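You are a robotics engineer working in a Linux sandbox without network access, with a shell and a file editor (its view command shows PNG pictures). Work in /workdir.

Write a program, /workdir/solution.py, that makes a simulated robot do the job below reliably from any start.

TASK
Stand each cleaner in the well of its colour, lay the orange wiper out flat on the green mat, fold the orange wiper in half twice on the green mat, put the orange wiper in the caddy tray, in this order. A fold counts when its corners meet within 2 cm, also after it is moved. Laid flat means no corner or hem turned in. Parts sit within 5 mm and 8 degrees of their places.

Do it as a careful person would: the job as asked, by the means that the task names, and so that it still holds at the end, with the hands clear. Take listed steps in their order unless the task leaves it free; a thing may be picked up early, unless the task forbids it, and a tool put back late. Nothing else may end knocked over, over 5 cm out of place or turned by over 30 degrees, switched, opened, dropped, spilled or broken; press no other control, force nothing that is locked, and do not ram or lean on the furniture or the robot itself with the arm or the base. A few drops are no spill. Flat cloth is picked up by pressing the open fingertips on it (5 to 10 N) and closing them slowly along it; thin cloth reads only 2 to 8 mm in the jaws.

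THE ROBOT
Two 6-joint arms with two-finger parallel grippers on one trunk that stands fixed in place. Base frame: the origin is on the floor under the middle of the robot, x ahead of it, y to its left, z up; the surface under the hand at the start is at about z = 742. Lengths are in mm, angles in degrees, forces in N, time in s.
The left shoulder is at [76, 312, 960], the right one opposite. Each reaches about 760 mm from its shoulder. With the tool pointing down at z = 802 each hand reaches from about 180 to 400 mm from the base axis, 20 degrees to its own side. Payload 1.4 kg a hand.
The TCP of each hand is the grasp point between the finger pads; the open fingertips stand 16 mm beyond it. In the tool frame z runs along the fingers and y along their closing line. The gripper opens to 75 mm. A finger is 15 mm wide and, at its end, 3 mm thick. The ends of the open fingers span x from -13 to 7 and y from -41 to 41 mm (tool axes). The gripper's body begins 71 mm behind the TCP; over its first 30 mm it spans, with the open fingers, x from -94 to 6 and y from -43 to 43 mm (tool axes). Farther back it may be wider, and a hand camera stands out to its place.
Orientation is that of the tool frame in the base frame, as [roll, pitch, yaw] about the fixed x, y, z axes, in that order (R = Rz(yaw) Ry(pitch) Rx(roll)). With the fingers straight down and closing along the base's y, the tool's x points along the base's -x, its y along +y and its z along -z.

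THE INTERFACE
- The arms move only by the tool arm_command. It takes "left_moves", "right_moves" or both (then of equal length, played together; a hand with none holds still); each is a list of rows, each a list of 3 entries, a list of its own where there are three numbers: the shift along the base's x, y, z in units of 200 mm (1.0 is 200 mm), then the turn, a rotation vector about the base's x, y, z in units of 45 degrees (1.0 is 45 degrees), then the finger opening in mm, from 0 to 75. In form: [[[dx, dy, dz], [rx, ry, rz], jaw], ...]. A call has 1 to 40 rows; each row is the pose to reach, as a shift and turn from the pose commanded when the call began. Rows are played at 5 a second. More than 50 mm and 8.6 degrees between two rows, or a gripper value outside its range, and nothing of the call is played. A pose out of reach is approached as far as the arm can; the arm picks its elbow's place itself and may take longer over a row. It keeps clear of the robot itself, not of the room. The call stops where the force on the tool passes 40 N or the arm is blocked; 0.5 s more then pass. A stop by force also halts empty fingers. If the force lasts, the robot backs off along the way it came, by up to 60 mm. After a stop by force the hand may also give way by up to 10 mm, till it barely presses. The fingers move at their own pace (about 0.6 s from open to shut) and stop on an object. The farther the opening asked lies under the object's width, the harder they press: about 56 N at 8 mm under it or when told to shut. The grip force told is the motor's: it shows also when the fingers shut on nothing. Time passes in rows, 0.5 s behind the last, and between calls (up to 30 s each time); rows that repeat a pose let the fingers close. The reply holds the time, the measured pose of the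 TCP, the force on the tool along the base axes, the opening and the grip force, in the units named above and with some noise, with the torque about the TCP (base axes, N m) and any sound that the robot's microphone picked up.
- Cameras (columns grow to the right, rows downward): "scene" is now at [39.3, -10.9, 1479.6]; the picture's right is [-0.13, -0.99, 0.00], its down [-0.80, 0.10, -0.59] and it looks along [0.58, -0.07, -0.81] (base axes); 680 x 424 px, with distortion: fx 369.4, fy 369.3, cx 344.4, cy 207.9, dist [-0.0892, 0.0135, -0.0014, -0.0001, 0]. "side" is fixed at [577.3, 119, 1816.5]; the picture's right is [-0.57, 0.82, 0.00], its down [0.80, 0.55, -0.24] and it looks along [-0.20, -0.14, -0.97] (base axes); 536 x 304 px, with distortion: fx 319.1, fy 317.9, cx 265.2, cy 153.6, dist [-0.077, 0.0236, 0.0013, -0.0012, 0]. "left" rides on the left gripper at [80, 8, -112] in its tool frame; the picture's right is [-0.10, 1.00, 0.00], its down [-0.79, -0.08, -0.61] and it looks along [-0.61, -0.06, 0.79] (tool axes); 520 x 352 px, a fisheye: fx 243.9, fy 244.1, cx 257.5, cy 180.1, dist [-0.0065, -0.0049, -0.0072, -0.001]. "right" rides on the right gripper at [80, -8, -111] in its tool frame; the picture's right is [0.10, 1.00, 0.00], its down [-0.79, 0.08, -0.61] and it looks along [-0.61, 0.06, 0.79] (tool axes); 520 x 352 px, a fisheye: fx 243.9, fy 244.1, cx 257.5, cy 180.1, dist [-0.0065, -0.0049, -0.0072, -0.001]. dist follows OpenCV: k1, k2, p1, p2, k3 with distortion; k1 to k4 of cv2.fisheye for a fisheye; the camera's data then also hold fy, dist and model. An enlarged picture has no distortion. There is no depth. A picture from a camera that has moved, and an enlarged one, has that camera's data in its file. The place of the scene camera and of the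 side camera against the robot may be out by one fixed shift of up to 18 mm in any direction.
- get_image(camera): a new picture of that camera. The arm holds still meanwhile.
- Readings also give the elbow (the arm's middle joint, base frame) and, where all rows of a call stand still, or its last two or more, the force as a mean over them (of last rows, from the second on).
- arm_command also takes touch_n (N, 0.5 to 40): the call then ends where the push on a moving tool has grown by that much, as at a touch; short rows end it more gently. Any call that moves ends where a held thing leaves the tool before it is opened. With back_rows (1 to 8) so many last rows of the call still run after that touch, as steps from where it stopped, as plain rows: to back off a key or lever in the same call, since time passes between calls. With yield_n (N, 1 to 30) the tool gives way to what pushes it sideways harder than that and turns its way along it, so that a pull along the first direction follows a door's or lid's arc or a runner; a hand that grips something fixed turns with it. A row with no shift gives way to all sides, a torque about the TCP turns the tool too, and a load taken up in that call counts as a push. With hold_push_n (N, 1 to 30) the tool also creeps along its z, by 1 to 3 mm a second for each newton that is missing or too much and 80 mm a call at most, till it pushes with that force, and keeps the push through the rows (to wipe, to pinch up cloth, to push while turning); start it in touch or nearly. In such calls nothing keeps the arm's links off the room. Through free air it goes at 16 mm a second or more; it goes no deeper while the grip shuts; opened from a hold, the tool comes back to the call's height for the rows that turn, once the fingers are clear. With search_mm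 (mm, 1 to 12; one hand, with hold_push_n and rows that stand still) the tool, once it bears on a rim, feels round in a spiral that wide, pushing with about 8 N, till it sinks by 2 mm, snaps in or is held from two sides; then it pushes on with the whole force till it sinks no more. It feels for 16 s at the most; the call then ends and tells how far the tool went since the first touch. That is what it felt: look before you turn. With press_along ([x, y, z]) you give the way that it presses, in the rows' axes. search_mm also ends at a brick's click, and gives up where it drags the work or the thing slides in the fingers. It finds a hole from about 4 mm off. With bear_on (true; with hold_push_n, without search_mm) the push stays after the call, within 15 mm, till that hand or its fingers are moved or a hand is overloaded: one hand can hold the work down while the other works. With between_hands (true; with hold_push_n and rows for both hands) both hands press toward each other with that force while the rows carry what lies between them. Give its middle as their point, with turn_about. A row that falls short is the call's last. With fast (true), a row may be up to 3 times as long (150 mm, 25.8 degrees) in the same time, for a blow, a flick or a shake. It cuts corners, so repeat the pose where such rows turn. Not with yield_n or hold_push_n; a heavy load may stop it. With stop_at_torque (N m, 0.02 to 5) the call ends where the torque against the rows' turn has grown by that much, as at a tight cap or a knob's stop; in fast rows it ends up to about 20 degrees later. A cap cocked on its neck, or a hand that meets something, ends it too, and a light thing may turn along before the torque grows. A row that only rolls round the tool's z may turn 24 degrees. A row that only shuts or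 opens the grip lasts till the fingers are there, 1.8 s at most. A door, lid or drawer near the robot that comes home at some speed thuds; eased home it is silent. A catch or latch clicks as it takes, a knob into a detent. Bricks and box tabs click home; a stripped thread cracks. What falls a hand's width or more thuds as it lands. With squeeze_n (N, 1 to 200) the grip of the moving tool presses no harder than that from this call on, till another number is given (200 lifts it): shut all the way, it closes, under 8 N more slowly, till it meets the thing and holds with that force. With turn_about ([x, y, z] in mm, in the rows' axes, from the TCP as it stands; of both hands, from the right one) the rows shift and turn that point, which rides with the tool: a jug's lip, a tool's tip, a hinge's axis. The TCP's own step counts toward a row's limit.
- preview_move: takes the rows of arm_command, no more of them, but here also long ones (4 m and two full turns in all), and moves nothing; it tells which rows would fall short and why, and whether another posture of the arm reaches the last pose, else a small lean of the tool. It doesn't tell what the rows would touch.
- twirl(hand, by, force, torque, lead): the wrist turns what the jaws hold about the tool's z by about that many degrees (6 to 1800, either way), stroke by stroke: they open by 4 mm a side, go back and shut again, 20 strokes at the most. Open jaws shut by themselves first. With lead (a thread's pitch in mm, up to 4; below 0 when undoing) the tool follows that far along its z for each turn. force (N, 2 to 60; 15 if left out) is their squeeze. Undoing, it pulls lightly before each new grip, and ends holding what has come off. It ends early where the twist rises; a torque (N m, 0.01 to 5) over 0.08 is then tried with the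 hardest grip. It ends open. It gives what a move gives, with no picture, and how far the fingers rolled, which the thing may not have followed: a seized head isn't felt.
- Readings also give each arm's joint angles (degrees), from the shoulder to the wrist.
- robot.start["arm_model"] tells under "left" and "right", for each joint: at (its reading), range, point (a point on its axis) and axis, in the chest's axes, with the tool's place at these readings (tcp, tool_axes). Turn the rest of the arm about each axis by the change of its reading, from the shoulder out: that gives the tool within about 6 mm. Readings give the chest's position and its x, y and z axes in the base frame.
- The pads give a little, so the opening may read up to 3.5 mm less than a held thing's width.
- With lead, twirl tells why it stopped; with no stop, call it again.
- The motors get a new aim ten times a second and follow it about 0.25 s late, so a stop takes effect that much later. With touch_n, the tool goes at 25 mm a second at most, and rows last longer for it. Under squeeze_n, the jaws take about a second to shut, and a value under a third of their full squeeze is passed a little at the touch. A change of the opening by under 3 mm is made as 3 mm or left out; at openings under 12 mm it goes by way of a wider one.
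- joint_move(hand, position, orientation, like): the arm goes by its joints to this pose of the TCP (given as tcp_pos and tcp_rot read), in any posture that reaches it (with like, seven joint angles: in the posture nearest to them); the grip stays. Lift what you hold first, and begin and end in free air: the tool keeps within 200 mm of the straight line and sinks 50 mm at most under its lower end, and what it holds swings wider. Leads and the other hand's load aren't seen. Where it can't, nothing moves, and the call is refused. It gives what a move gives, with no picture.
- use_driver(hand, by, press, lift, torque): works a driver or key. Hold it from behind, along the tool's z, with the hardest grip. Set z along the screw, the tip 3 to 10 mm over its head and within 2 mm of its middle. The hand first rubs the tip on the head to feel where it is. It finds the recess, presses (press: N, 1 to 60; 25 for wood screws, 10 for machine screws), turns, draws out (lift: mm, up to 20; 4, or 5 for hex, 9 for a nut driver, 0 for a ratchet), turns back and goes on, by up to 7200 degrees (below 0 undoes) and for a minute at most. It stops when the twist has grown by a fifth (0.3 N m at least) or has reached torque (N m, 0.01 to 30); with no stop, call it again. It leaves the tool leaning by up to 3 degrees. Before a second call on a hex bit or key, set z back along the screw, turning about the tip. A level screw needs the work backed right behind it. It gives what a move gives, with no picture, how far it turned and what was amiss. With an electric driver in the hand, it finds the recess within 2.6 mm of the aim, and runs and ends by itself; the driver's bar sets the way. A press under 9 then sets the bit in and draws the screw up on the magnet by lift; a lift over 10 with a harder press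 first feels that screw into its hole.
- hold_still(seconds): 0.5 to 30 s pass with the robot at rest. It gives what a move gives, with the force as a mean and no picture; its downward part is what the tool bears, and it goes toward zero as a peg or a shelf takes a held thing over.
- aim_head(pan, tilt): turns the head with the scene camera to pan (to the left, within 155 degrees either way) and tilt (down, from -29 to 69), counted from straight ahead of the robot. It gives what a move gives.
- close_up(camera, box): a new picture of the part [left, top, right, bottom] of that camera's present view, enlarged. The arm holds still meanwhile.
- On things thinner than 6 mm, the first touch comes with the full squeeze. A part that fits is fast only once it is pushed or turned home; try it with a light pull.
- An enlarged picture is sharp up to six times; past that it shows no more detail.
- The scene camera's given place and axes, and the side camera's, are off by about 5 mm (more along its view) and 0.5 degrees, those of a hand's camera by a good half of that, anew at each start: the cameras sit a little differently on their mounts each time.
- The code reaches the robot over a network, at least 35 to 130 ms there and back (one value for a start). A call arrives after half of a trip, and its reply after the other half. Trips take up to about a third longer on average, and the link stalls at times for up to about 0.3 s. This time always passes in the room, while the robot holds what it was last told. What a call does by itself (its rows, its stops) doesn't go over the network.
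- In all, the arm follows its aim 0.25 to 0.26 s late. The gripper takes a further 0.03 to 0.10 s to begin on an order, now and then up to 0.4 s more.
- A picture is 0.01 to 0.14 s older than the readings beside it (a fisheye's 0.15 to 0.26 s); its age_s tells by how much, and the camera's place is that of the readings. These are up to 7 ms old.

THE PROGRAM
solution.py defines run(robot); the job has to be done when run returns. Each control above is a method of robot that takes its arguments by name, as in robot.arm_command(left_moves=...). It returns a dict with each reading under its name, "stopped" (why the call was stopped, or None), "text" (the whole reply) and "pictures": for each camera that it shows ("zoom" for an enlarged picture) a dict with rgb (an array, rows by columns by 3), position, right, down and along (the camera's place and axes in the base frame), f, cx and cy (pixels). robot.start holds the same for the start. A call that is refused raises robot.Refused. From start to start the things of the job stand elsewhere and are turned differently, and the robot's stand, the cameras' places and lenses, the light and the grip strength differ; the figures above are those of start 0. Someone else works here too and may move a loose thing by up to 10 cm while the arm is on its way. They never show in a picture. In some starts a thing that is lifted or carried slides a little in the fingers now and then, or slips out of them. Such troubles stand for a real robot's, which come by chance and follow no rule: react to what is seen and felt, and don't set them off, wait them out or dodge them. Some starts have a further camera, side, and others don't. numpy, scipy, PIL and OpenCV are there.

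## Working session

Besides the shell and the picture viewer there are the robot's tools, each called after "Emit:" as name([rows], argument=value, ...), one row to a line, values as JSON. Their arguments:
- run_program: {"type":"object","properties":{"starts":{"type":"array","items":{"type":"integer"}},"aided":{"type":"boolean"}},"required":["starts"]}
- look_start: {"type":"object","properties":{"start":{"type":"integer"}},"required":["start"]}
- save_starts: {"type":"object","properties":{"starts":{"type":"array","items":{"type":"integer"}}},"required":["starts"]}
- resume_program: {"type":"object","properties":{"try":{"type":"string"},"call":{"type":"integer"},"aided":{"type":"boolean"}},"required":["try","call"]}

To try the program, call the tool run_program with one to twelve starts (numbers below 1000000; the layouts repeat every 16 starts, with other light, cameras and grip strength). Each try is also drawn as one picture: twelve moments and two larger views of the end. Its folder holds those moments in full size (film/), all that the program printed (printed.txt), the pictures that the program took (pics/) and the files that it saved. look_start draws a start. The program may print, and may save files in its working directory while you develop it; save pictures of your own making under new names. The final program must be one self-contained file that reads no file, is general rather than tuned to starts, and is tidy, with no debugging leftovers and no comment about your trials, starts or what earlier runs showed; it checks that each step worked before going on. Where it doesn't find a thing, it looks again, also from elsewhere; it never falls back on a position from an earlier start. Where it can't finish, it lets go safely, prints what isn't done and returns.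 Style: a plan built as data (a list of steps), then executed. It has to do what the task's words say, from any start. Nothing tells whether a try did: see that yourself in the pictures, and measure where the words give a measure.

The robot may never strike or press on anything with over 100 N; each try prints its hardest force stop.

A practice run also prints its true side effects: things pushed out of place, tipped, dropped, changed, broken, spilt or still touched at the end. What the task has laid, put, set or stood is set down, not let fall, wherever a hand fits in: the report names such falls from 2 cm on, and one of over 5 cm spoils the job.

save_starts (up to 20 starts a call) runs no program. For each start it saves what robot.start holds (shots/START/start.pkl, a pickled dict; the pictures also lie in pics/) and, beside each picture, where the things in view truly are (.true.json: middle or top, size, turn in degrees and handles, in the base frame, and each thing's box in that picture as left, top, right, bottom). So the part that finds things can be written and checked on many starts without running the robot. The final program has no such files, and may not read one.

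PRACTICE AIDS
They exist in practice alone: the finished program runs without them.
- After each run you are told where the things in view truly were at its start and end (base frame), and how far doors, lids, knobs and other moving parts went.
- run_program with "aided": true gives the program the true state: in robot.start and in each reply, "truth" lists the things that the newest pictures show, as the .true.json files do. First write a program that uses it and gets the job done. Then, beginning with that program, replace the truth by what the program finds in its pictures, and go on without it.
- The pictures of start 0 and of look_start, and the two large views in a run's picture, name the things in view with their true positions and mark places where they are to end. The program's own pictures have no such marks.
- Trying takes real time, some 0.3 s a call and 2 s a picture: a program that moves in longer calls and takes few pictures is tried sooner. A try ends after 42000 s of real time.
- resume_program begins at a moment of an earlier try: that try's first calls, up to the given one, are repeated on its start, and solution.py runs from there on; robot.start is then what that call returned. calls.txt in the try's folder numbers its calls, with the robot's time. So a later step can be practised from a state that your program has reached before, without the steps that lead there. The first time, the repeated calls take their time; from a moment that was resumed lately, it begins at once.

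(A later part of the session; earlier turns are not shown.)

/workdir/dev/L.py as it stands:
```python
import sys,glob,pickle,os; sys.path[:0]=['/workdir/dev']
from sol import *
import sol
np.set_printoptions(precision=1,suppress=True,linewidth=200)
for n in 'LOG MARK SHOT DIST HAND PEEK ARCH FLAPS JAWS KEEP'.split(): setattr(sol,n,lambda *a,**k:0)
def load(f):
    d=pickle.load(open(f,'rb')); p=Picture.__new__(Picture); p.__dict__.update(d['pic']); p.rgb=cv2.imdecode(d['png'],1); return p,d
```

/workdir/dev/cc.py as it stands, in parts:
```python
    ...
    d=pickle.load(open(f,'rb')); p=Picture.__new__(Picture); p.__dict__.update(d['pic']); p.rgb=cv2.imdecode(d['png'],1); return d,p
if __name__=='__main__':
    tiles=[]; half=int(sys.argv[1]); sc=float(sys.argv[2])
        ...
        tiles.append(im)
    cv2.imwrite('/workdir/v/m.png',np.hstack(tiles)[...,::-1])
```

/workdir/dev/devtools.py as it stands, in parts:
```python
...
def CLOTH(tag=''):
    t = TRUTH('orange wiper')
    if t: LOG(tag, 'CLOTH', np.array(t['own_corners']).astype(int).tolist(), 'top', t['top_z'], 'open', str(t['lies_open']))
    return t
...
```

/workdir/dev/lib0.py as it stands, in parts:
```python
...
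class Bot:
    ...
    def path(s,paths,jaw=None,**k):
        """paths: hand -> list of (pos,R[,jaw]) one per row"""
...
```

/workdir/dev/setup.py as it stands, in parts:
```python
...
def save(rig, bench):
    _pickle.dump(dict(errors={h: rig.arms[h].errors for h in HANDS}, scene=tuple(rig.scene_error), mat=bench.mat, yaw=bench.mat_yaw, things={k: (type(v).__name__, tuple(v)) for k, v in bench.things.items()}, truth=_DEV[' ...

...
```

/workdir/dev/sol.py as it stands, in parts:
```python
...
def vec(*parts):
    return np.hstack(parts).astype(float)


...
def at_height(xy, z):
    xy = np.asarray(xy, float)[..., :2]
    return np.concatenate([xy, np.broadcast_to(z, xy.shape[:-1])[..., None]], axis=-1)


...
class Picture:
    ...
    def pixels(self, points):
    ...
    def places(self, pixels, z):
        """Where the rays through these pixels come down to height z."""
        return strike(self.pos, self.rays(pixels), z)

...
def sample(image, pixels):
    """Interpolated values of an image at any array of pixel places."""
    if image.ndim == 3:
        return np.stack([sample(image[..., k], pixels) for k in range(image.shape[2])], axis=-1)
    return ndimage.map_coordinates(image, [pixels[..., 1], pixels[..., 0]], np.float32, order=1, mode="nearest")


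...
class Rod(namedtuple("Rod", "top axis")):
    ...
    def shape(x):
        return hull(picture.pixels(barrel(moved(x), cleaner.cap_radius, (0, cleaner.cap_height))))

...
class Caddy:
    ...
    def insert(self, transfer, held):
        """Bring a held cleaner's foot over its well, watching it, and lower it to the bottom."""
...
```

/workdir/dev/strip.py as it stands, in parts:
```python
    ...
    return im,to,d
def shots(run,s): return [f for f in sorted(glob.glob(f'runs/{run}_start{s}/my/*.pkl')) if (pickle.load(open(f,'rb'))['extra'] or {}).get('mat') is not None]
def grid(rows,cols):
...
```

Emit:
run_program(starts=[16,17,18,19,20,21,22,24,25,27,30,31], aided=true)

```text
start 16: the program ran to its end; ended at 1034 s after 546 calls; force stops 0; side effects: none; picture: runs/049_start16/film.png
truly, at the start (base frame, mm): contact cleaner can middle [615.0, 213.0, 802.0], turned 18.0 degrees; alcohol bottle middle [652.0, 84.0, 790.0], turned 108.0 degrees; swab tube middle [548.0, 140.0, 785.0], turned -62.0 degrees; grease pen middle [538.0, 192.0, 795.0], turned -80.0 degrees; orange wiper middle [439.0, -210.0, 762.0], its own corners [[526.0, -153.0, 743.0], [497.0, -240.0, 743.0], [386.0, -220.0, 743.0], [422.0, -129.0, 752.0]], 26% lying open; green mat top [410.0, -145.0, 742.0], turned 90.0 degrees; caddy tray top [344.0, 180.0, 744.0], turned 90.0 degrees; cleaning caddy middle [375.0, 180.0, 759.0], turned -90.0 degrees; black lead middle [344.0, 381.0, 743.0]; black plug middle [472.0, 357.0, 746.0], turned -90.0 degrees; black plug middle [472.0, 405.0, 746.0], turned -90.0 degrees; blue lead middle [344.0, 483.0, 743.0]; blue plug middle [472.0, 459.0, 746.0], turned -90.0 degrees
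truly, at the end (base frame, mm): contact cleaner can middle [671.0, 278.0, 762.0], turned -47.0 degrees; alcohol bottle middle [477.0, 198.0, 795.0], turned 64.0 degrees; swab tube middle [473.0, 151.0, 790.0], turned -138.0 degrees; grease pen middle [468.0, 110.0, 800.0], turned -55.0 degrees; orange wiper middle [349.0, 172.0, 757.0], its own corners [[419.0, 100.0, 747.0], [398.0, 97.0, 754.0], [404.0, 102.0, 745.0], [389.0, 127.0, 755.0]], 23% lying open; green mat top [410.0, -145.0, 742.0], turned 90.0 degrees; caddy tray top [346.0, 196.0, 744.0], turned 85.0 degrees; blue lead middle [344.0, 483.0, 743.0]; brown lead middle [344.0, 585.0, 743.0]; black lead middle [344.0, 381.0, 743.0]; blue plug middle [472.0, 507.0, 746.0], turned -90.0 degrees; blue plug middle [472.0, 459.0, 746.0], turned -90.0 degrees; brown plug middle [472.0, 561.0, 746.0], turned -90.0 degrees; blue work t-shirt middle [424.0, -666.0, 786.0], its own corners (two of the hem, then the upper outer ends) [[522.0, -709.0, 742.0], [490.0, -690.0, 741.0], [520.0, -626.0, 770.0], [520.0, -641.0, 744.0]], the middle of its top edge [365.0, -645.0, 819.0], 12% lying open; black plug middle [472.0, 405.0, 746.0], turned -90.0 degrees; brown plug middle [472.0, 609.0, 746.0], turned -90.0 degrees

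start 17: the program ran to its end; ended at 874 s after 466 calls; force stops 0; side effects: none; picture: runs/049_start17/film.png
truly, at the start (base frame, mm): contact cleaner can middle [619.0, -45.0, 802.0], turned 47.0 degrees; alcohol bottle middle [634.0, 82.0, 790.0], turned 151.0 degrees; swab tube middle [627.0, -135.0, 785.0], turned 178.0 degrees; grease pen middle [486.0, 128.0, 795.0], turned -60.0 degrees; orange wiper middle [339.0, -208.0, 759.0], its own corners [[448.0, -200.0, 746.0], [380.0, -253.0, 743.0], [254.0, -195.0, 745.0], [343.0, -118.0, 757.0]], 27% lying open; green mat top [360.0, -245.0, 742.0], turned 90.0 degrees; caddy tray top [294.0, 80.0, 744.0], turned 90.0 degrees; blue lead middle [294.0, 383.0, 743.0]; brown lead middle [294.0, 485.0, 743.0]; blue plug middle [422.0, 407.0, 746.0], turned -90.0 degrees; brown plug middle [422.0, 461.0, 746.0], turned -90.0 degrees; black lead middle [294.0, 281.0, 743.0]; blue plug middle [422.0, 359.0, 746.0], turned -90.0 degrees; brown plug middle [422.0, 509.0, 746.0], turned -90.0 degrees; black plug middle [422.0, 305.0, 746.0], turned -90.0 degrees; black plug middle [422.0, 257.0, 746.0], turned -90.0 degrees
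truly, at the end (base frame, mm): contact cleaner can middle [425.0, 146.0, 807.0], turned -2.0 degrees; alcohol bottle middle [425.0, 93.0, 795.0], turned 160.0 degrees; swab tube middle [425.0, 46.0, 790.0], turned -112.0 degrees; grease pen middle [424.0, 5.0, 800.0], turned -161.0 degrees; orange wiper middle [286.0, 45.0, 757.0], its own corners [[307.0, -66.0, 743.0], [387.0, 24.0, 748.0], [386.0, 18.0, 745.0], [219.0, -57.0, 743.0]], 35% lying open; green mat top [360.0, -245.0, 742.0], turned 90.0 degrees; caddy tray top [295.0, 80.0, 744.0], turned 90.0 degrees; brown lead middle [294.0, 485.0, 743.0]; blue lead middle [294.0, 383.0, 743.0]; brown plug middle [422.0, 509.0, 746.0], turned -90.0 degrees; brown plug middle [422.0, 461.0, 746.0], turned -90.0 degrees; blue plug middle [422.0, 407.0, 746.0], turned -90.0 degrees; blue plug middle [422.0, 359.0, 746.0], turned -90.0 degrees; black lead middle [294.0, 281.0, 743.0]; black plug middle [422.0, 305.0, 746.0], turned -90.0 degrees; blue work t-shirt middle [374.0, -766.0, 786.0], its own corners (two of the hem, then the upper outer ends) [[472.0, -809.0, 742.0], [440.0, -790.0, 741.0], [470.0, -726.0, 770.0], [470.0, -741.0, 744.0]], the middle of its top edge [315.0, -745.0, 819.0], 12% lying open

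start 18: the program ran to its end; ended at 1062 s after 526 calls; force stops 0; side effects: none; picture: runs/049_start18/film.png
truly, at the start (base frame, mm): contact cleaner can middle [621.0, 71.0, 802.0], turned 49.0 degrees; alcohol bottle middle [662.0, -186.0, 790.0], turned -121.0 degrees; swab tube middle [610.0, -21.0, 785.0], turned -82.0 degrees; grease pen middle [540.0, 108.0, 795.0], turned -113.0 degrees; orange wiper middle [430.0, -224.0, 759.0], its own corners [[546.0, -219.0, 745.0], [480.0, -278.0, 743.0], [341.0, -205.0, 744.0], [394.0, -110.0, 752.0]], 30% lying open; green mat top [410.0, -245.0, 742.0], turned 90.0 degrees; caddy tray top [344.0, 80.0, 744.0], turned 90.0 degrees; blue lead middle [344.0, 383.0, 743.0]; brown lead middle [344.0, 485.0, 743.0]; black lead middle [344.0, 281.0, 743.0]; blue plug middle [472.0, 407.0, 746.0], turned -90.0 degrees; brown plug middle [472.0, 461.0, 746.0], turned -90.0 degrees; blue plug middle [472.0, 359.0, 746.0], turned -90.0 degrees; brown plug middle [472.0, 509.0, 746.0], turned -90.0 degrees; black plug middle [472.0, 305.0, 746.0], turned -90.0 degrees; black plug middle [472.0, 257.0, 746.0], turned -90.0 degrees
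truly, at the end (base frame, mm): contact cleaner can middle [473.0, 147.0, 807.0], turned 11.0 degrees; alcohol bottle middle [474.0, 95.0, 795.0], turned -91.0 degrees; swab tube middle [474.0, 48.0, 790.0], turned -33.0 degrees; grease pen middle [473.0, 7.0, 800.0], turned -44.0 degrees; orange wiper middle [334.0, 51.0, 757.0], its own corners [[440.0, 29.0, 745.0], [410.0, 9.0, 766.0], [269.0, -63.0, 749.0], [314.0, -56.0, 760.0]], 35% lying open; green mat top [410.0, -245.0, 742.0], turned 90.0 degrees; caddy tray top [344.0, 80.0, 744.0], turned 90.0 degrees; brown lead middle [344.0, 485.0, 743.0]; blue lead middle [344.0, 383.0, 743.0]; brown plug middle [472.0, 509.0, 746.0], turned -90.0 degrees; brown plug middle [472.0, 461.0, 746.0], turned -90.0 degrees; blue plug middle [472.0, 407.0, 746.0], turned -90.0 degrees; blue plug middle [472.0, 359.0, 746.0], turned -90.0 degrees; black lead middle [344.0, 281.0, 743.0]; black plug middle [472.0, 305.0, 746.0], turned -90.0 degrees; blue work t-shirt middle [424.0, -766.0, 786.0], its own corners (two of the hem, then the upper outer ends) [[522.0, -809.0, 742.0], [490.0, -790.0, 741.0], [520.0, -726.0, 770.0], [520.0, -741.0, 744.0]], the middle of its top edge [365.0, -745.0, 819.0], 12% lying open

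start 19: the program ran to its end; ended at 994 s after 462 calls; force stops 0; side effects: none; picture: runs/049_start19/film.png
truly, at the start (base frame, mm): contact cleaner can middle [503.0, 42.0, 802.0], turned 78.0 degrees; alcohol bottle middle [603.0, 73.0, 790.0], turned 135.0 degrees; swab tube middle [517.0, 160.0, 785.0], turned -176.0 degrees; grease pen middle [502.0, 112.0, 795.0], turned -76.0 degrees; orange wiper middle [415.0, -214.0, 759.0], its own corners [[509.0, -150.0, 743.0], [478.0, -241.0, 743.0], [357.0, -245.0, 743.0], [383.0, -133.0, 766.0]], 29% lying open; green mat top [360.0, -195.0, 742.0], turned 90.0 degrees; caddy tray top [294.0, 130.0, 744.0], turned 90.0 degrees; blue lead middle [294.0, 433.0, 743.0]; brown lead middle [294.0, 535.0, 743.0]; black lead middle [294.0, 331.0, 743.0]; blue plug middle [422.0, 457.0, 746.0], turned -90.0 degrees; blue plug middle [422.0, 409.0, 746.0], turned -90.0 degrees; brown plug middle [422.0, 511.0, 746.0], turned -90.0 degrees; black plug middle [422.0, 355.0, 746.0], turned -90.0 degrees; brown plug middle [422.0, 559.0, 746.0], turned -90.0 degrees; black plug middle [422.0, 307.0, 746.0], turned -90.0 degrees
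truly, at the end (base frame, mm): contact cleaner can middle [423.0, 197.0, 807.0], turned 18.0 degrees; alcohol bottle middle [424.0, 144.0, 795.0], turned 74.0 degrees; swab tube middle [423.0, 98.0, 790.0], turned -96.0 degrees; grease pen middle [422.0, 57.0, 800.0], turned -166.0 degrees; orange wiper middle [360.0, -88.0, 752.0], its own corners [[451.0, 1.0, 741.0], [502.0, -154.0, 743.0], [250.0, -204.0, 744.0], [229.0, -35.0, 767.0]], 51% lying open; green mat top [360.0, -195.0, 742.0], turned 90.0 degrees; caddy tray top [294.0, 130.0, 744.0], turned 90.0 degrees; brown lead middle [294.0, 535.0, 743.0]; blue lead middle [294.0, 433.0, 743.0]; brown plug middle [422.0, 511.0, 746.0], turned -90.0 degrees; blue plug middle [422.0, 457.0, 746.0], turned -90.0 degrees; brown plug middle [422.0, 559.0, 746.0], turned -90.0 degrees; blue plug middle [422.0, 409.0, 746.0], turned -90.0 degrees; black lead middle [294.0, 331.0, 743.0]; black plug middle [422.0, 355.0, 746.0], turned -90.0 degrees; blue work t-shirt middle [374.0, -716.0, 786.0], its own corners (two of the hem, then the upper outer ends) [[473.0, -759.0, 742.0], [440.0, -740.0, 741.0], [471.0, -676.0, 770.0], [470.0, -691.0, 744.0]], the middle of its top edge [315.0, -695.0, 819.0], 12% lying open

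start 20: the program ran to its end; ended at 1022 s after 522 calls; force stops 0; side effects: none; picture: runs/049_start20/film.png
truly, at the start (base frame, mm): contact cleaner can middle [597.0, 49.0, 802.0], turned 171.0 degrees; alcohol bottle middle [563.0, 124.0, 790.0], turned -55.0 degrees; swab tube middle [652.0, 206.0, 785.0], turned 133.0 degrees; grease pen middle [546.0, 230.0, 795.0], turned -71.0 degrees; orange wiper middle [374.0, -259.0, 764.0], its own corners [[440.0, -171.0, 743.0], [433.0, -275.0, 743.0], [349.0, -303.0, 743.0], [384.0, -199.0, 774.0]], 25% lying open; green mat top [360.0, -195.0, 742.0], turned 90.0 degrees; caddy tray top [294.0, 130.0, 744.0], turned 90.0 degrees; blue lead middle [294.0, 433.0, 743.0]; brown lead middle [294.0, 535.0, 743.0]; black lead middle [294.0, 331.0, 743.0]; blue plug middle [422.0, 457.0, 746.0], turned -90.0 degrees; blue plug middle [422.0, 409.0, 746.0], turned -90.0 degrees; brown plug middle [422.0, 511.0, 746.0], turned -90.0 degrees; black plug middle [422.0, 355.0, 746.0], turned -90.0 degrees; brown plug middle [422.0, 559.0, 746.0], turned -90.0 degrees; black plug middle [422.0, 307.0, 746.0], turned -90.0 degrees
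truly, at the end (base frame, mm): contact cleaner can middle [424.0, 197.0, 807.0], turned 122.0 degrees; alcohol bottle middle [424.0, 143.0, 795.0], turned -84.0 degrees; swab tube middle [423.0, 96.0, 790.0], turned 64.0 degrees; grease pen middle [422.0, 57.0, 800.0], turned -91.0 degrees; orange wiper middle [295.0, 122.0, 757.0], its own corners [[325.0, 63.0, 746.0], [308.0, 42.0, 745.0], [355.0, 55.0, 747.0], [328.0, 76.0, 763.0]], 21% lying open; green mat top [360.0, -195.0, 742.0], turned 90.0 degrees; caddy tray top [294.0, 130.0, 744.0], turned 90.0 degrees; brown lead middle [294.0, 535.0, 743.0]; blue lead middle [294.0, 433.0, 743.0]; brown plug middle [422.0, 511.0, 746.0], turned -90.0 degrees; blue plug middle [422.0, 457.0, 746.0], turned -90.0 degrees; brown plug middle [422.0, 559.0, 746.0], turned -90.0 degrees; blue plug middle [422.0, 409.0, 746.0], turned -90.0 degrees; black lead middle [294.0, 331.0, 743.0]; black plug middle [422.0, 355.0, 746.0], turned -90.0 degrees; blue work t-shirt middle [374.0, -716.0, 786.0], its own corners (two of the hem, then the upper outer ends) [[473.0, -759.0, 742.0], [440.0, -740.0, 741.0], [471.0, -676.0, 770.0], [470.0, -691.0, 744.0]], the middle of its top edge [315.0, -695.0, 819.0], 12% lying open

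start 21: the program ran to its end; ended at 953 s after 464 calls; force stops 0; side effects: none; picture: runs/049_start21/film.png
truly, at the start (base frame, mm): contact cleaner can middle [640.0, 17.0, 802.0], turned 154.0 degrees; alcohol bottle middle [683.0, 239.0, 790.0], turned -113.0 degrees; swab tube middle [545.0, 164.0, 785.0], turned 22.0 degrees; grease pen middle [657.0, 170.0, 795.0], turned -68.0 degrees; orange wiper middle [361.0, -152.0, 758.0], its own corners [[442.0, -71.0, 743.0], [426.0, -159.0, 743.0], [303.0, -197.0, 743.0], [318.0, -79.0, 757.0]], 27% lying open; green mat top [410.0, -145.0, 742.0], turned 90.0 degrees; caddy tray top [344.0, 180.0, 744.0], turned 90.0 degrees; blue lead middle [344.0, 483.0, 743.0]; black lead middle [344.0, 381.0, 743.0]; brown lead middle [344.0, 585.0, 743.0]; blue plug middle [472.0, 459.0, 746.0], turned -90.0 degrees; blue plug middle [472.0, 507.0, 746.0], turned -90.0 degrees; black plug middle [472.0, 405.0, 746.0], turned -90.0 degrees; brown plug middle [472.0, 561.0, 746.0], turned -90.0 degrees; black plug middle [472.0, 357.0, 746.0], turned -90.0 degrees; brown plug middle [472.0, 609.0, 746.0], turned -90.0 degrees
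truly, at the end (base frame, mm): contact cleaner can middle [474.0, 248.0, 807.0], turned 95.0 degrees; alcohol bottle middle [473.0, 194.0, 795.0], turned 178.0 degrees; swab tube middle [474.0, 147.0, 790.0], turned -8.0 degrees; grease pen middle [473.0, 106.0, 800.0], turned -79.0 degrees; orange wiper middle [300.0, -125.0, 752.0], its own corners [[255.0, 0.0, 743.0], [335.0, -92.0, 743.0], [228.0, -294.0, 768.0], [384.0, -120.0, 763.0]], 38% lying open; green mat top [410.0, -145.0, 742.0], turned 90.0 degrees; caddy tray top [344.0, 180.0, 744.0], turned 90.0 degrees; blue lead middle [344.0, 483.0, 743.0]; brown lead middle [344.0, 585.0, 743.0]; black lead middle [344.0, 381.0, 743.0]; blue plug middle [472.0, 507.0, 746.0], turned -90.0 degrees; blue plug middle [472.0, 459.0, 746.0], turned -90.0 degrees; brown plug middle [472.0, 561.0, 746.0], turned -90.0 degrees; black plug middle [472.0, 405.0, 746.0], turned -90.0 degrees; blue work t-shirt middle [424.0, -666.0, 786.0], its own corners (two of the hem, then the upper outer ends) [[522.0, -709.0, 742.0], [490.0, -690.0, 741.0], [520.0, -626.0, 770.0], [520.0, -641.0, 744.0]], the middle of its top edge [365.0, -645.0, 819.0], 12% lying open; brown plug middle [472.0, 609.0, 746.0], turned -90.0 degrees

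start 22: the program ran to its end; ended at 964 s after 451 calls; force stops 0; side effects: none; picture: runs/049_start22/film.png
truly, at the start (base frame, mm): contact cleaner can middle [587.0, 210.0, 802.0], turned 2.0 degrees; alcohol bottle middle [613.0, 108.0, 790.0], turned 24.0 degrees; swab tube middle [500.0, 161.0, 785.0], turned -124.0 degrees; grease pen middle [533.0, 257.0, 795.0], turned -84.0 degrees; orange wiper middle [363.0, -131.0, 758.0], its own corners [[467.0, -79.0, 747.0], [429.0, -154.0, 743.0], [305.0, -154.0, 743.0], [248.0, -85.0, 743.0]], 30% lying open; green mat top [360.0, -145.0, 742.0], turned 90.0 degrees; caddy tray top [294.0, 180.0, 744.0], turned 90.0 degrees; blue lead middle [294.0, 483.0, 743.0]; black lead middle [294.0, 381.0, 743.0]; brown lead middle [294.0, 585.0, 743.0]; blue plug middle [422.0, 459.0, 746.0], turned -90.0 degrees; blue plug middle [422.0, 507.0, 746.0], turned -90.0 degrees; black plug middle [422.0, 405.0, 746.0], turned -90.0 degrees; brown plug middle [422.0, 561.0, 746.0], turned -90.0 degrees; black plug middle [422.0, 357.0, 746.0], turned -90.0 degrees; brown plug middle [422.0, 609.0, 746.0], turned -90.0 degrees
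truly, at the end (base frame, mm): contact cleaner can middle [423.0, 247.0, 807.0], turned -69.0 degrees; alcohol bottle middle [424.0, 193.0, 795.0], turned -26.0 degrees; swab tube middle [424.0, 147.0, 790.0], turned -15.0 degrees; grease pen middle [423.0, 107.0, 800.0], turned 146.0 degrees; orange wiper middle [396.0, -142.0, 744.0], its own corners [[262.0, 0.0, 761.0], [539.0, 0.0, 754.0], [540.0, -293.0, 748.0], [260.0, -265.0, 760.0]], 95% lying open; green mat top [360.0, -145.0, 742.0], turned 90.0 degrees; caddy tray top [294.0, 180.0, 744.0], turned 90.0 degrees; blue lead middle [294.0, 483.0, 743.0]; brown lead middle [294.0, 585.0, 743.0]; blue plug middle [422.0, 507.0, 746.0], turned -90.0 degrees; black lead middle [294.0, 381.0, 743.0]; blue plug middle [422.0, 459.0, 746.0], turned -90.0 degrees; brown plug middle [422.0, 561.0, 746.0], turned -90.0 degrees; black plug middle [422.0, 405.0, 746.0], turned -90.0 degrees; blue work t-shirt middle [374.0, -666.0, 786.0], its own corners (two of the hem, then the upper outer ends) [[472.0, -709.0, 742.0], [440.0, -690.0, 741.0], [470.0, -626.0, 770.0], [470.0, -641.0, 744.0]], the middle of its top edge [315.0, -645.0, 819.0], 12% lying open; brown plug middle [422.0, 609.0, 746.0], turned -90.0 degrees

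start 24: the program ran to its end; ended at 956 s after 485 calls; force stops 0; side effects: none; picture: runs/049_start24/film.png
truly, at the start (base frame, mm): contact cleaner can middle [688.0, 130.0, 802.0], turned 134.0 degrees; alcohol bottle middle [607.0, 211.0, 790.0], turned -26.0 degrees; swab tube middle [502.0, 162.0, 785.0], turned -116.0 degrees; grease pen middle [617.0, 310.0, 795.0], turned -88.0 degrees; orange wiper middle [334.0, -63.0, 764.0], its own corners [[382.0, 26.0, 750.0], [389.0, -71.0, 743.0], [308.0, -124.0, 743.0], [319.0, 15.0, 789.0]], 21% lying open; green mat top [360.0, -95.0, 742.0], turned 90.0 degrees; caddy tray top [294.0, 230.0, 744.0], turned 90.0 degrees; cleaning caddy middle [325.0, 230.0, 759.0], turned -90.0 degrees; black plug middle [422.0, 407.0, 746.0], turned -90.0 degrees; black lead middle [294.0, 431.0, 743.0]; black plug middle [422.0, 455.0, 746.0], turned -90.0 degrees; blue plug middle [422.0, 509.0, 746.0], turned -90.0 degrees; blue lead middle [294.0, 533.0, 743.0]; blue plug middle [422.0, 557.0, 746.0], turned -90.0 degrees
truly, at the end (base frame, mm): contact cleaner can middle [423.0, 299.0, 807.0], turned 84.0 degrees; alcohol bottle middle [423.0, 245.0, 795.0], turned -106.0 degrees; swab tube middle [423.0, 196.0, 790.0], turned -37.0 degrees; grease pen middle [424.0, 157.0, 800.0], turned -106.0 degrees; orange wiper middle [369.0, -105.0, 745.0], its own corners [[484.0, 64.0, 743.0], [223.0, 15.0, 758.0], [261.0, -267.0, 757.0], [532.0, -230.0, 743.0]], 94% lying open; green mat top [360.0, -95.0, 742.0], turned 90.0 degrees; caddy tray top [294.0, 230.0, 744.0], turned 90.0 degrees; blue lead middle [294.0, 533.0, 743.0]; black lead middle [294.0, 431.0, 743.0]; blue work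 t-shirt middle [374.0, -616.0, 786.0], its own corners (two of the hem, then the upper outer ends) [[472.0, -659.0, 742.0], [440.0, -640.0, 741.0], [470.0, -576.0, 770.0], [470.0, -591.0, 744.0]], the middle of its top edge [315.0, -595.0, 819.0], 12% lying open; blue plug middle [422.0, 509.0, 746.0], turned -90.0 degrees; black plug middle [422.0, 455.0, 746.0], turned -90.0 degrees; brown lead middle [294.0, 635.0, 743.0]; blue plug middle [422.0, 557.0, 746.0], turned -90.0 degrees; black plug middle [422.0, 407.0, 746.0], turned -90.0 degrees; brown plug middle [422.0, 611.0, 746.0], turned -90.0 degrees

start 25: the program ran to its end; ended at 961 s after 475 calls; force stops 0; side effects: none; picture: runs/049_start25/film.png
truly, at the start (base frame, mm): contact cleaner can middle [624.0, 85.0, 802.0], turned 12.0 degrees; alcohol bottle middle [555.0, 56.0, 790.0], turned 8.0 degrees; swab tube middle [574.0, 169.0, 785.0], turned -34.0 degrees; grease pen middle [667.0, 160.0, 795.0], turned -120.0 degrees; orange wiper middle [423.0, -177.0, 762.0], its own corners [[484.0, -102.0, 751.0], [480.0, -197.0, 743.0], [365.0, -209.0, 743.0], [421.0, -99.0, 752.0]], 22% lying open; green mat top [410.0, -195.0, 742.0], turned 90.0 degrees; caddy tray top [344.0, 130.0, 744.0], turned 90.0 degrees; blue lead middle [344.0, 433.0, 743.0]; brown lead middle [344.0, 535.0, 743.0]; black lead middle [344.0, 331.0, 743.0]; blue plug middle [472.0, 457.0, 746.0], turned -90.0 degrees; blue plug middle [472.0, 409.0, 746.0], turned -90.0 degrees; brown plug middle [472.0, 511.0, 746.0], turned -90.0 degrees; black plug middle [472.0, 355.0, 746.0], turned -90.0 degrees; brown plug middle [472.0, 559.0, 746.0], turned -90.0 degrees; black plug middle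 [472.0, 307.0, 746.0], turned -90.0 degrees
truly, at the end (base frame, mm): contact cleaner can middle [474.0, 199.0, 807.0], turned -9.0 degrees; alcohol bottle middle [473.0, 143.0, 795.0], turned -99.0 degrees; swab tube middle [473.0, 96.0, 790.0], turned -95.0 degrees; grease pen middle [474.0, 57.0, 800.0], turned -121.0 degrees; orange wiper middle [367.0, -407.0, 753.0], its own corners [[357.0, -278.0, 743.0], [382.0, -492.0, 746.0], [358.0, -453.0, 741.0], [392.0, -244.0, 743.0]], 40% lying open; green mat top [410.0, -195.0, 742.0], turned 90.0 degrees; caddy tray top [344.0, 130.0, 744.0], turned 90.0 degrees; blue lead middle [344.0, 433.0, 743.0]; brown lead middle [344.0, 535.0, 743.0]; black lead middle [344.0, 331.0, 743.0]; brown plug middle [472.0, 511.0, 746.0], turned -90.0 degrees; blue plug middle [472.0, 457.0, 746.0], turned -90.0 degrees; brown plug middle [472.0, 559.0, 746.0], turned -90.0 degrees; blue plug middle [472.0, 409.0, 746.0], turned -90.0 degrees; black plug middle [472.0, 355.0, 746.0], turned -90.0 degrees; blue work t-shirt middle [424.0, -716.0, 786.0], its own corners (two of the hem, then the upper outer ends) [[523.0, -759.0, 742.0], [490.0, -740.0, 741.0], [521.0, -676.0, 770.0], [520.0, -690.0, 744.0]], the middle of its top edge [365.0, -695.0, 819.0], 12% lying open

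start 27: the program ran to its end; ended at 961 s after 439 calls; force stops 0; side effects: none; picture: runs/049_start27/film.png
truly, at the start (base frame, mm): contact cleaner can middle [611.0, 264.0, 802.0], turned -97.0 degrees; alcohol bottle middle [505.0, 226.0, 790.0], turned -3.0 degrees; swab tube middle [613.0, 140.0, 785.0], turned 56.0 degrees; grease pen middle [596.0, 347.0, 795.0], turned -112.0 degrees; orange wiper middle [417.0, -51.0, 760.0], its own corners [[508.0, -3.0, 756.0], [471.0, -87.0, 743.0], [354.0, -55.0, 743.0], [382.0, 34.0, 744.0]], 23% lying open; green mat top [360.0, -45.0, 742.0], turned 90.0 degrees; caddy tray top [294.0, 280.0, 744.0], turned 90.0 degrees; cleaning caddy middle [325.0, 280.0, 759.0], turned -90.0 degrees; black plug middle [422.0, 457.0, 746.0], turned -90.0 degrees; black lead middle [294.0, 481.0, 743.0]; black plug middle [422.0, 505.0, 746.0], turned -90.0 degrees; blue plug middle [422.0, 559.0, 746.0], turned -90.0 degrees; blue lead middle [294.0, 583.0, 743.0]; blue plug middle [422.0, 607.0, 746.0], turned -90.0 degrees; brown plug middle [422.0, 661.0, 746.0], turned -90.0 degrees; brown lead middle [294.0, 685.0, 743.0]
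truly, at the end (base frame, mm): contact cleaner can middle [423.0, 348.0, 807.0], turned -178.0 degrees; alcohol bottle middle [423.0, 293.0, 795.0], turned -83.0 degrees; swab tube middle [423.0, 247.0, 790.0], turned -24.0 degrees; grease pen middle [423.0, 208.0, 800.0], turned -123.0 degrees; orange wiper middle [278.0, -98.0, 752.0], its own corners [[226.0, 78.0, 745.0], [389.0, -131.0, 743.0], [265.0, -228.0, 748.0], [366.0, -33.0, 756.0]], 40% lying open; green mat top [360.0, -45.0, 742.0], turned 90.0 degrees; caddy tray top [294.0, 280.0, 744.0], turned 90.0 degrees; blue work t-shirt middle [374.0, -566.0, 786.0], its own corners (two of the hem, then the upper outer ends) [[472.0, -609.0, 742.0], [440.0, -590.0, 741.0], [470.0, -526.0, 770.0], [470.0, -541.0, 744.0]], the middle of its top edge [315.0, -545.0, 819.0], 12% lying open; black lead middle [294.0, 481.0, 743.0]; blue lead middle [294.0, 583.0, 743.0]; black plug middle [422.0, 505.0, 746.0], turned -90.0 degrees; black plug middle [422.0, 457.0, 746.0], turned -90.0 degrees; blue plug middle [422.0, 559.0, 746.0], turned -90.0 degrees; blue plug middle [422.0, 607.0, 746.0], turned -90.0 degrees; brown lead middle [294.0, 685.0, 743.0]; brown plug middle [422.0, 661.0, 746.0], turned -90.0 degrees

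start 30: the program ran to its end; ended at 934 s after 498 calls; force stops 0; side effects: none; picture: runs/049_start30/film.png
truly, at the start (base frame, mm): contact cleaner can middle [682.0, 131.0, 802.0], turned 47.0 degrees; alcohol bottle middle [740.0, 215.0, 790.0], turned 22.0 degrees; swab tube middle [551.0, 196.0, 785.0], turned 41.0 degrees; grease pen middle [540.0, 322.0, 795.0], turned -89.0 degrees; orange wiper middle [376.0, -100.0, 767.0], its own corners [[460.0, -80.0, 743.0], [405.0, -141.0, 743.0], [326.0, -117.0, 778.0], [401.0, -23.0, 752.0]], 18% lying open; green mat top [410.0, -95.0, 742.0], turned 90.0 degrees; caddy tray top [344.0, 230.0, 744.0], turned 90.0 degrees; cleaning caddy middle [375.0, 230.0, 759.0], turned -90.0 degrees; black lead middle [344.0, 431.0, 743.0]; black plug middle [472.0, 407.0, 746.0], turned -90.0 degrees; black plug middle [472.0, 455.0, 746.0], turned -90.0 degrees; blue lead middle [344.0, 533.0, 743.0]; blue plug middle [472.0, 509.0, 746.0], turned -90.0 degrees; blue plug middle [472.0, 557.0, 746.0], turned -90.0 degrees
truly, at the end (base frame, mm): contact cleaner can middle [474.0, 296.0, 807.0], turned -13.0 degrees; alcohol bottle middle [474.0, 242.0, 795.0], turned -37.0 degrees; swab tube middle [473.0, 197.0, 790.0], turned -40.0 degrees; grease pen middle [474.0, 156.0, 800.0], turned -110.0 degrees; orange wiper middle [343.0, 224.0, 749.0], its own corners [[424.0, 160.0, 746.0], [410.0, 155.0, 750.0], [413.0, 159.0, 745.0], [416.0, 170.0, 751.0]], 26% lying open; green mat top [410.0, -95.0, 742.0], turned 90.0 degrees; caddy tray top [345.0, 230.0, 744.0], turned 90.0 degrees; blue lead middle [344.0, 533.0, 743.0]; black lead middle [344.0, 431.0, 743.0]; blue work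 t-shirt middle [424.0, -616.0, 786.0], its own corners (two of the hem, then the upper outer ends) [[522.0, -659.0, 742.0], [490.0, -640.0, 741.0], [521.0, -576.0, 770.0], [520.0, -590.0, 744.0]], the middle of its top edge [365.0, -595.0, 819.0], 12% lying open; brown lead middle [344.0, 635.0, 743.0]; blue plug middle [472.0, 509.0, 746.0], turned -90.0 degrees; black plug middle [472.0, 455.0, 746.0], turned -90.0 degrees; blue plug middle [472.0, 557.0, 746.0], turned -90.0 degrees; black plug middle [472.0, 407.0, 746.0], turned -90.0 degrees; brown plug middle [472.0, 611.0, 746.0], turned -90.0 degrees

start 31: the program ran to its end; ended at 946 s after 445 calls; force stops 0; side effects: none; picture: runs/049_start31/film.png
truly, at the start (base frame, mm): contact cleaner can middle [671.0, -37.0, 802.0], turned -24.0 degrees; alcohol bottle middle [626.0, 198.0, 790.0], turned -37.0 degrees; swab tube middle [544.0, 136.0, 785.0], turned -111.0 degrees; grease pen middle [565.0, 223.0, 795.0], turned -104.0 degrees; orange wiper middle [406.0, -109.0, 761.0], its own corners [[489.0, -46.0, 745.0], [456.0, -137.0, 743.0], [335.0, -127.0, 743.0], [428.0, -26.0, 774.0]], 23% lying open; green mat top [410.0, -145.0, 742.0], turned 90.0 degrees; caddy tray top [344.0, 180.0, 744.0], turned 90.0 degrees; blue lead middle [344.0, 483.0, 743.0]; black lead middle [344.0, 381.0, 743.0]; brown lead middle [344.0, 585.0, 743.0]; blue plug middle [472.0, 459.0, 746.0], turned -90.0 degrees; blue plug middle [472.0, 507.0, 746.0], turned -90.0 degrees; black plug middle [472.0, 405.0, 746.0], turned -90.0 degrees; brown plug middle [472.0, 561.0, 746.0], turned -90.0 degrees; black plug middle [472.0, 357.0, 746.0], turned -90.0 degrees; brown plug middle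 [472.0, 609.0, 746.0], turned -90.0 degrees
truly, at the end (base frame, mm): contact cleaner can middle [473.0, 249.0, 807.0], turned -63.0 degrees; alcohol bottle middle [473.0, 194.0, 795.0], turned -107.0 degrees; swab tube middle [474.0, 147.0, 790.0], turned 178.0 degrees; grease pen middle [474.0, 107.0, 800.0], turned -114.0 degrees; orange wiper middle [398.0, -106.0, 746.0], its own corners [[276.0, 14.0, 743.0], [248.0, -235.0, 753.0], [536.0, -256.0, 746.0], [548.0, 21.0, 743.0]], 86% lying open; green mat top [410.0, -145.0, 742.0], turned 90.0 degrees; caddy tray top [344.0, 180.0, 744.0], turned 90.0 degrees; blue lead middle [344.0, 483.0, 743.0]; brown lead middle [344.0, 585.0, 743.0]; black lead middle [344.0, 381.0, 743.0]; blue plug middle [472.0, 507.0, 746.0], turned -90.0 degrees; blue plug middle [472.0, 459.0, 746.0], turned -90.0 degrees; brown plug middle [472.0, 561.0, 746.0], turned -90.0 degrees; blue work t-shirt middle [424.0, -666.0, 786.0], its own corners (two of the hem, then the upper outer ends) [[522.0, -709.0, 742.0], [490.0, -690.0, 741.0], [520.0, -626.0, 770.0], [520.0, -641.0, 744.0]], the middle of its top edge [365.0, -645.0, 819.0], 12% lying open; black plug middle [472.0, 405.0, 746.0], turned -90.0 degrees; brown plug middle [472.0, 609.0, 746.0], turned -90.0 degrees
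```

```bash
cd /workdir; cat > dev/seq.py <<'E'
import sys,glob,re
for f in sorted(glob.glob(f'/workdir/runs/{sys.argv[1]}_*/dev.log'),key=lambda f:int(f.split('start')[1].split('/')[0])):
    out=[]
    for l in open(f):
        m=re.search(r'== (\w+) ([\d.]+) C .* d (\[.*\]) top .* open ([\d.]+)',l)
        if m and m[1] in('half','quarter'): d=eval(m[3]); out.append(f"{m[1][0].upper()}{sorted(d)[:2] if m[1]=='half' else max(d)}".replace(' ',''))
        elif m and m[1] not in('look','trouble'): out.append(f"{m[1][0]}{round(100*float(m[4]))}")
        elif 'TROUBLE' in l: out.append('!'+('miss' if 'missed' in l else 'slip' if 'left the tool' in l or 'slipped' in l else l.split('TROUBLE')[1].strip()[:34].replace(' ','_')))
        elif 'FLAT' in l: out.append('~F' if 'NEARLY' in l else 'F')
        elif 'SEATED' in l: out.append('|')
        elif 'CRASH' in l: out.append('CRASH')
    print(f.split('start')[1].split('/')[0],*out)
E
python dev/seq.py 049
```

```text
16 !slip !slip !slip | d28 l31 l42 l44 l34 l46 l47 l42 l35 l68 l95 l95 l88 l95 ~F H[8,26] Q50
17 | d40 d32 l47 l95 l94 l90 l85 l95 l92 l93 l97 F H[8,10] Q150
18 | d50 d38 l43 !miss l63 d37 d51 d39 d46 l47 l45 l47 l88 l93 l98 l95 l98 ~F H[29,34] Q150
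19 | d25 d28 l39 l52 l66 l53 l82 l88 !miss l76 l56 l63 l72 l86 l52 l51
20 | d29 d42 l58 l88 l97 l98 F H[23,34] Q53 d45 l51 l94 l94 l96 l97 F H[18,53] Q46
21 | d32 d46 l52 l81 !miss l71 l61 l79 l89 l91 l69 l60 l55 l58 d36 d33 l38
22 | d37 l89 l92 l96 l97 l98 F H[10,29] Q24 d26 d27 d37 d42 l44 l93 l91 l95
24 | d35 l67 l69 l67 l94 l97 F H[25,33] Q53 d27 d18 d23 d23 d40 l56 l95 l95 l94
25 | d32 d48 l47 l58 l97 F H[17,21] Q151 d40 d47 l45 l44 !miss l40 l80 l83 d40
27 | d36 d37 l47 l75 l78 l64 l75 l63 l52 l52 l71 l65 d35 l39 l40 !a_move_ended_early:_the_right_hand
30 | d31 l67 l96 l96 l98 F H[5,16] Q18 d34 l40 l50 l53 l98 F H[6,15] Q16
31 | d37 d39 l47 l46 l52 !miss l83 l82 l83 l52 l82 l87 l84 l77 l86 l86
```

```bash
cd /workdir; cat > dev/top.py <<'E'
"""top.py RUN tagregex minopen maxopen cols px [starts] : rectified top views"""
import re
from L import *
from PIL import Image
def grid(T,cols,out='/workdir/v/m.png'):
    h=max(t.shape[0] for t in T); w=max(t.shape[1] for t in T); T=[np.pad(t,((0,h-t.shape[0]),(0,w-t.shape[1]),(0,0))) for t in T]; T+=[T[0]*0]*(-len(T)%cols)
    Image.fromarray(np.vstack([np.hstack(T[i:i+cols]) for i in range(0,len(T),cols)])).save(out)
def files(run,tag,starts=()):
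    return [f for d in sorted(glob.glob(f'/workdir/runs/{run}_*'),key=lambda f:int(f.split('start')[1])) if not starts or d.split('start')[1] in starts for f in sorted(glob.glob(d+'/my/*.pkl')) if re.fullmatch(tag,f.split('/')[-1][4:-4])]
def name(f): return f.split('start')[1].split('/')[0]+'/'+f.split('/')[-1][:-4].lstrip('0')
def topview(f,px,half=185):
    p,d=load(f); e=d['extra']; t=d['truth']['orange wiper']; c=np.array(t['own_corners'])+vec(e['mat']-d['truth']['green mat']['top'][:2],0); mid=(e['border'].max(0)+e['border'].min(0))/2
    s=np.linspace(half,-half,px); G=mid+np.stack(np.meshgrid(s,s,indexing='ij'),-1); im=sample(p.rgb,p.pixels(at_height(G,745.))); im=np.ascontiguousarray(np.uint8(np.clip(im*235/np.percentile(im[px//3:2*px//3,px//3:2*px//3,0],95),0,255)))
    P=lambda xy:tuple(np.int32((half-(xy-mid))[::-1]/2/half*px))
    for k,q in enumerate(c):
        a=P(p.places(p.pixels(q),745.)); cv2.circle(im,a,2,(0,0,255),-1); cv2.putText(im,f'{k}:{q[2]-743:.0f}',(int(np.clip(a[0]-10+(18 if a[0]<px/2 else -22),0,px-30)),a[1]+(26 if a[1]<px/2 else -18)),0,.36,(0,0,160))
    for q in e.get('spots',[]): cv2.drawMarker(im,P(q),(255,255,255),0,7)
    cv2.putText(im,f"{name(f)} {100*t['lies_open']:.0f}",(2,10),0,.38,(255,255,0)); return im
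if __name__=='__main__':
    a=sys.argv; F=[f for f in files(a[1],a[2],a[7:]) if float(a[3])<=load(f)[1]['truth']['orange wiper']['lies_open']<=float(a[4])]
    grid([topview(f,int(a[6])) for f in F],int(a[5])); print(len(F))
E
python dev/top.py 049 lay .92 1 7 230
```

```text
35
```

View /workdir/v/m.png

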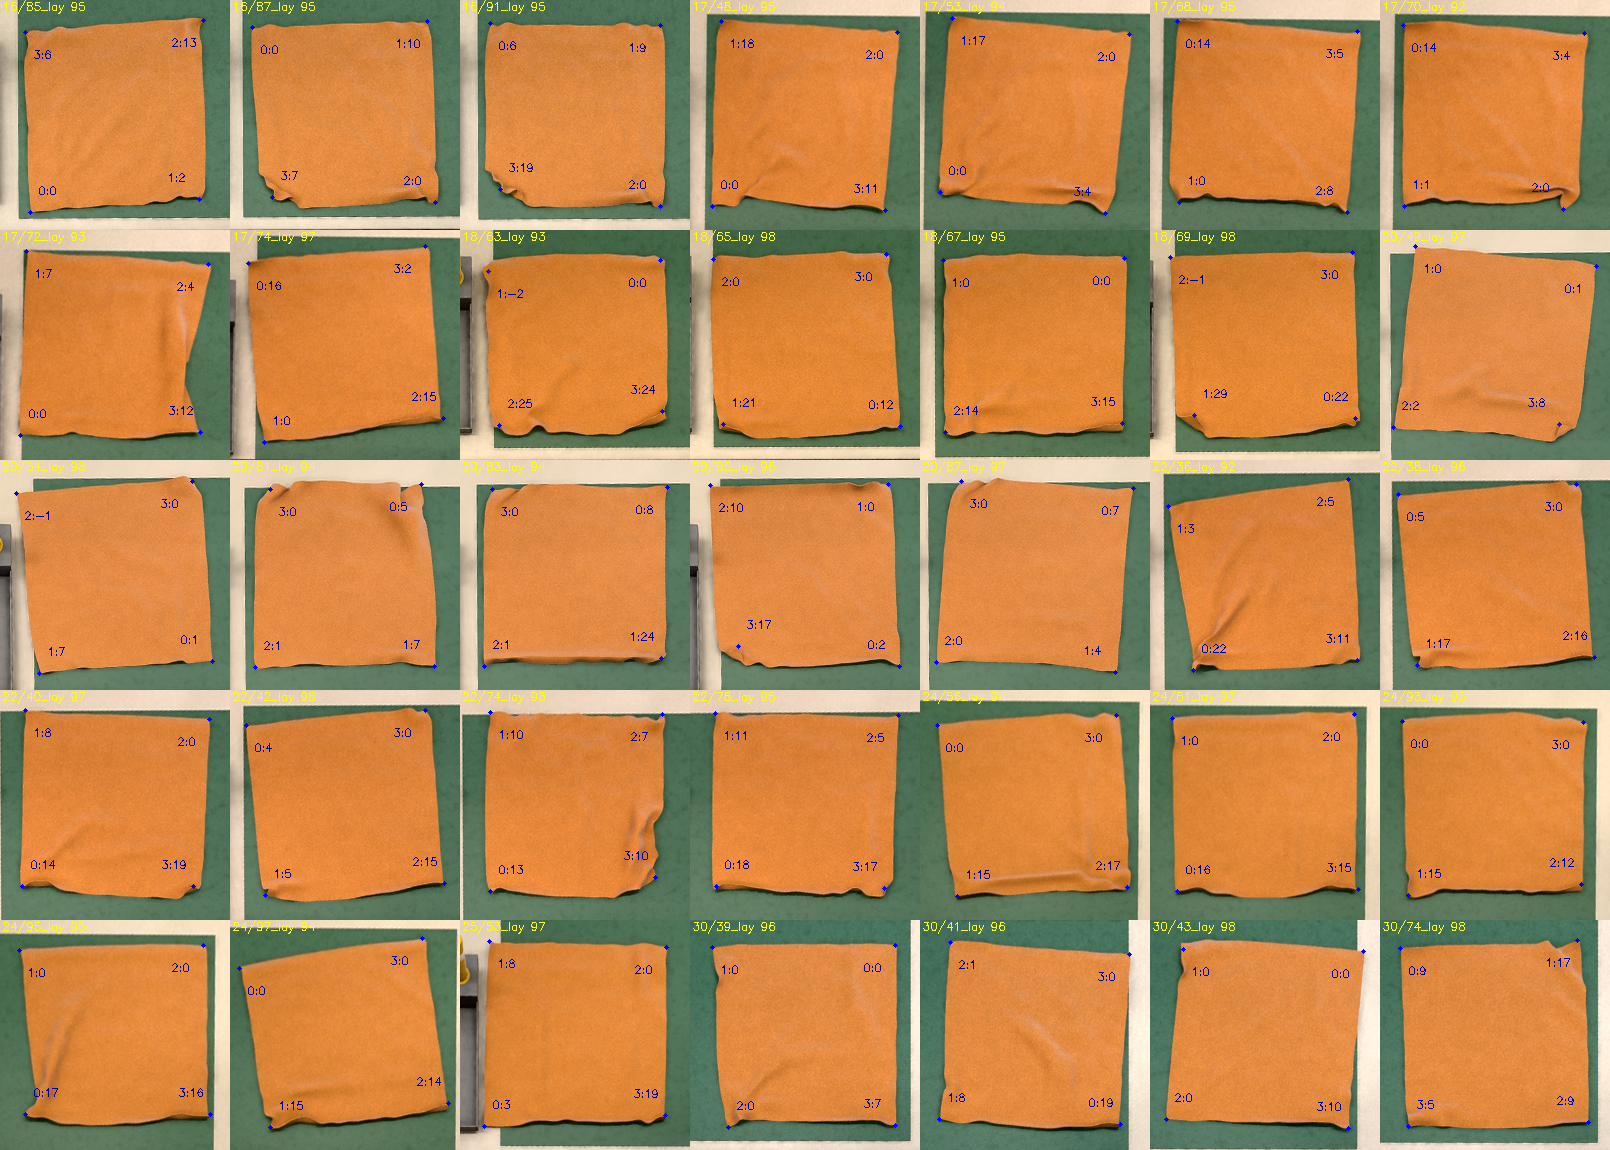

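```bash
cd /workdir; python - <<'E'
import sys; sys.path.insert(0,'/workdir/dev')
from top import *
grid([topview(f,300,185 if 'half' in f else 130) for f in files('049','half')]+[topview(f,300,150) for f in files('049','quarter')],5)
E
python dev/f1.py 049 | cut -c1-200; grep -h "strip\|] miss\|pinched C" runs/049_start{16,17,18,20,22,24,25,30}/dev.log | awk '{printf "%s %s %s; ", $3,$4,($3=="strip"?$5:""); if($3=="pinched") print ""}' | cut -c1-200
```

```text
16 l far  146 near  124 drift   1 z 748 lean -0.6 w 2.2 stag   16 | r far  139 near  148 drift  -1 z 745 lean -0.2 w 2.2 stag   -3
17 l far  135 near  145 drift  -3 z 748 lean -0.2 w 2.2 stag    2 | r far  142 near  140 drift  -1 z 745 lean -0.2 w 6.2 stag    2
18 l far  149 near  118 drift   3 z 744 lean -0.5 w 2.8 stag   14 | r far  143 near  132 drift   1 z 742 lean -0.4 w 2.5 stag  -26
20 l far  147 near  149 drift   1 z 744 lean -0.2 w 8.7 stag  -14 | r far  142 near  149 drift  -1 z 749 lean -0.4 w 2.4 stag  -29
20 l far  142 near  153 drift  -5 z 745 lean -5.1 w 2.2 stag  -38 | r far  144 near  149 drift   2 z 749 lean -0.2 w 8.4 stag  -16
22 l far  146 near  130 drift  -1 z 747 lean -0.0 w 2.1 stag    4 | r far  140 near  145 drift  -1 z 747 lean -0.3 w 5.7 stag  -19
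24 l far  143 near  140 drift  -6 z 751 lean -0.3 w 2.5 stag   31 | r far  146 near  141 drift   2 z 750 lean -0.2 w 2.3 stag   10
25 l far  144 near  149 drift   0 z 744 lean 0.2  w 9.6 stag  -18 | r far  140 near  138 drift  -3 z 745 lean -0.5 w 2.3 stag    9
30 l far  127 near  147 drift  -1 z 746 lean -0.1 w 2.2 stag   -1 | r far  140 near  149 drift   2 z 746 lean -0.2 w 2.6 stag   -7
30 l far  139 near  144 drift  -1 z 746 lean -0.1 w 5.4 stag    3 | r far  141 near  143 drift   2 z 746 lean -0.6 w 2.2 stag  -14
strip 0.2 1.2; strip 2.2 5.0; strip 0.2 11.2; strip -3.5 1.5; miss -1.4 ; pinched C ; 
strip -1.5 12.0; strip -0.5 4.8; miss 1.3 ; pinched C ; 
strip 0.0 0.0; strip 9.0 0.0; strip 1.5 8.0; strip 0.8 11.8; strip -7.8 10.8; miss -6.8 ; strip -7.2 11.0; miss -0.0 ; pinched C ; 
strip 0.8 0.0; strip 5.8 1.0; strip 0.2 10.8; strip -3.5 13.0; miss -2.4 ; strip -4.2 13.0; miss -1.0 ; pinched C ; 
strip -2.0 0.0; strip 7.8 0.0; strip 3.2 6.8; strip 0.2 12.8; strip -4.5 15.8; miss -4.0 ; strip -5.5 16.5; miss -1.0 ; pinched C ; 
strip 0.8 1.0; strip 2.8 3.5; strip 0.0 11.8; strip -2.8 1.5; miss -0.9 ; pinched C ; 
strip 0.5 14.2; strip -1.5 1.8; miss -0.6 ; pinched C ; 
strip 4.8 0.0; strip 2.8 4.2; strip 0.5 12.0; strip -6.0 4.2; miss -4.7 ; strip -6.8 3.5; miss -1.2 ; pinched C ; 
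strip 2.0 0.0; strip 5.8 2.0; strip 1.5 13.0; strip -5.8 12.0; miss -4.7 ; strip -5.2 14.0; miss -0.4 ; pinched C ; 
strip 1.2 0.0; strip 2.5 3.2; strip 1.0 10.5; strip -4.5 12.0; miss -2.2 ; strip -5.0 12.5; miss -0.9 ; pinched C ; 
```

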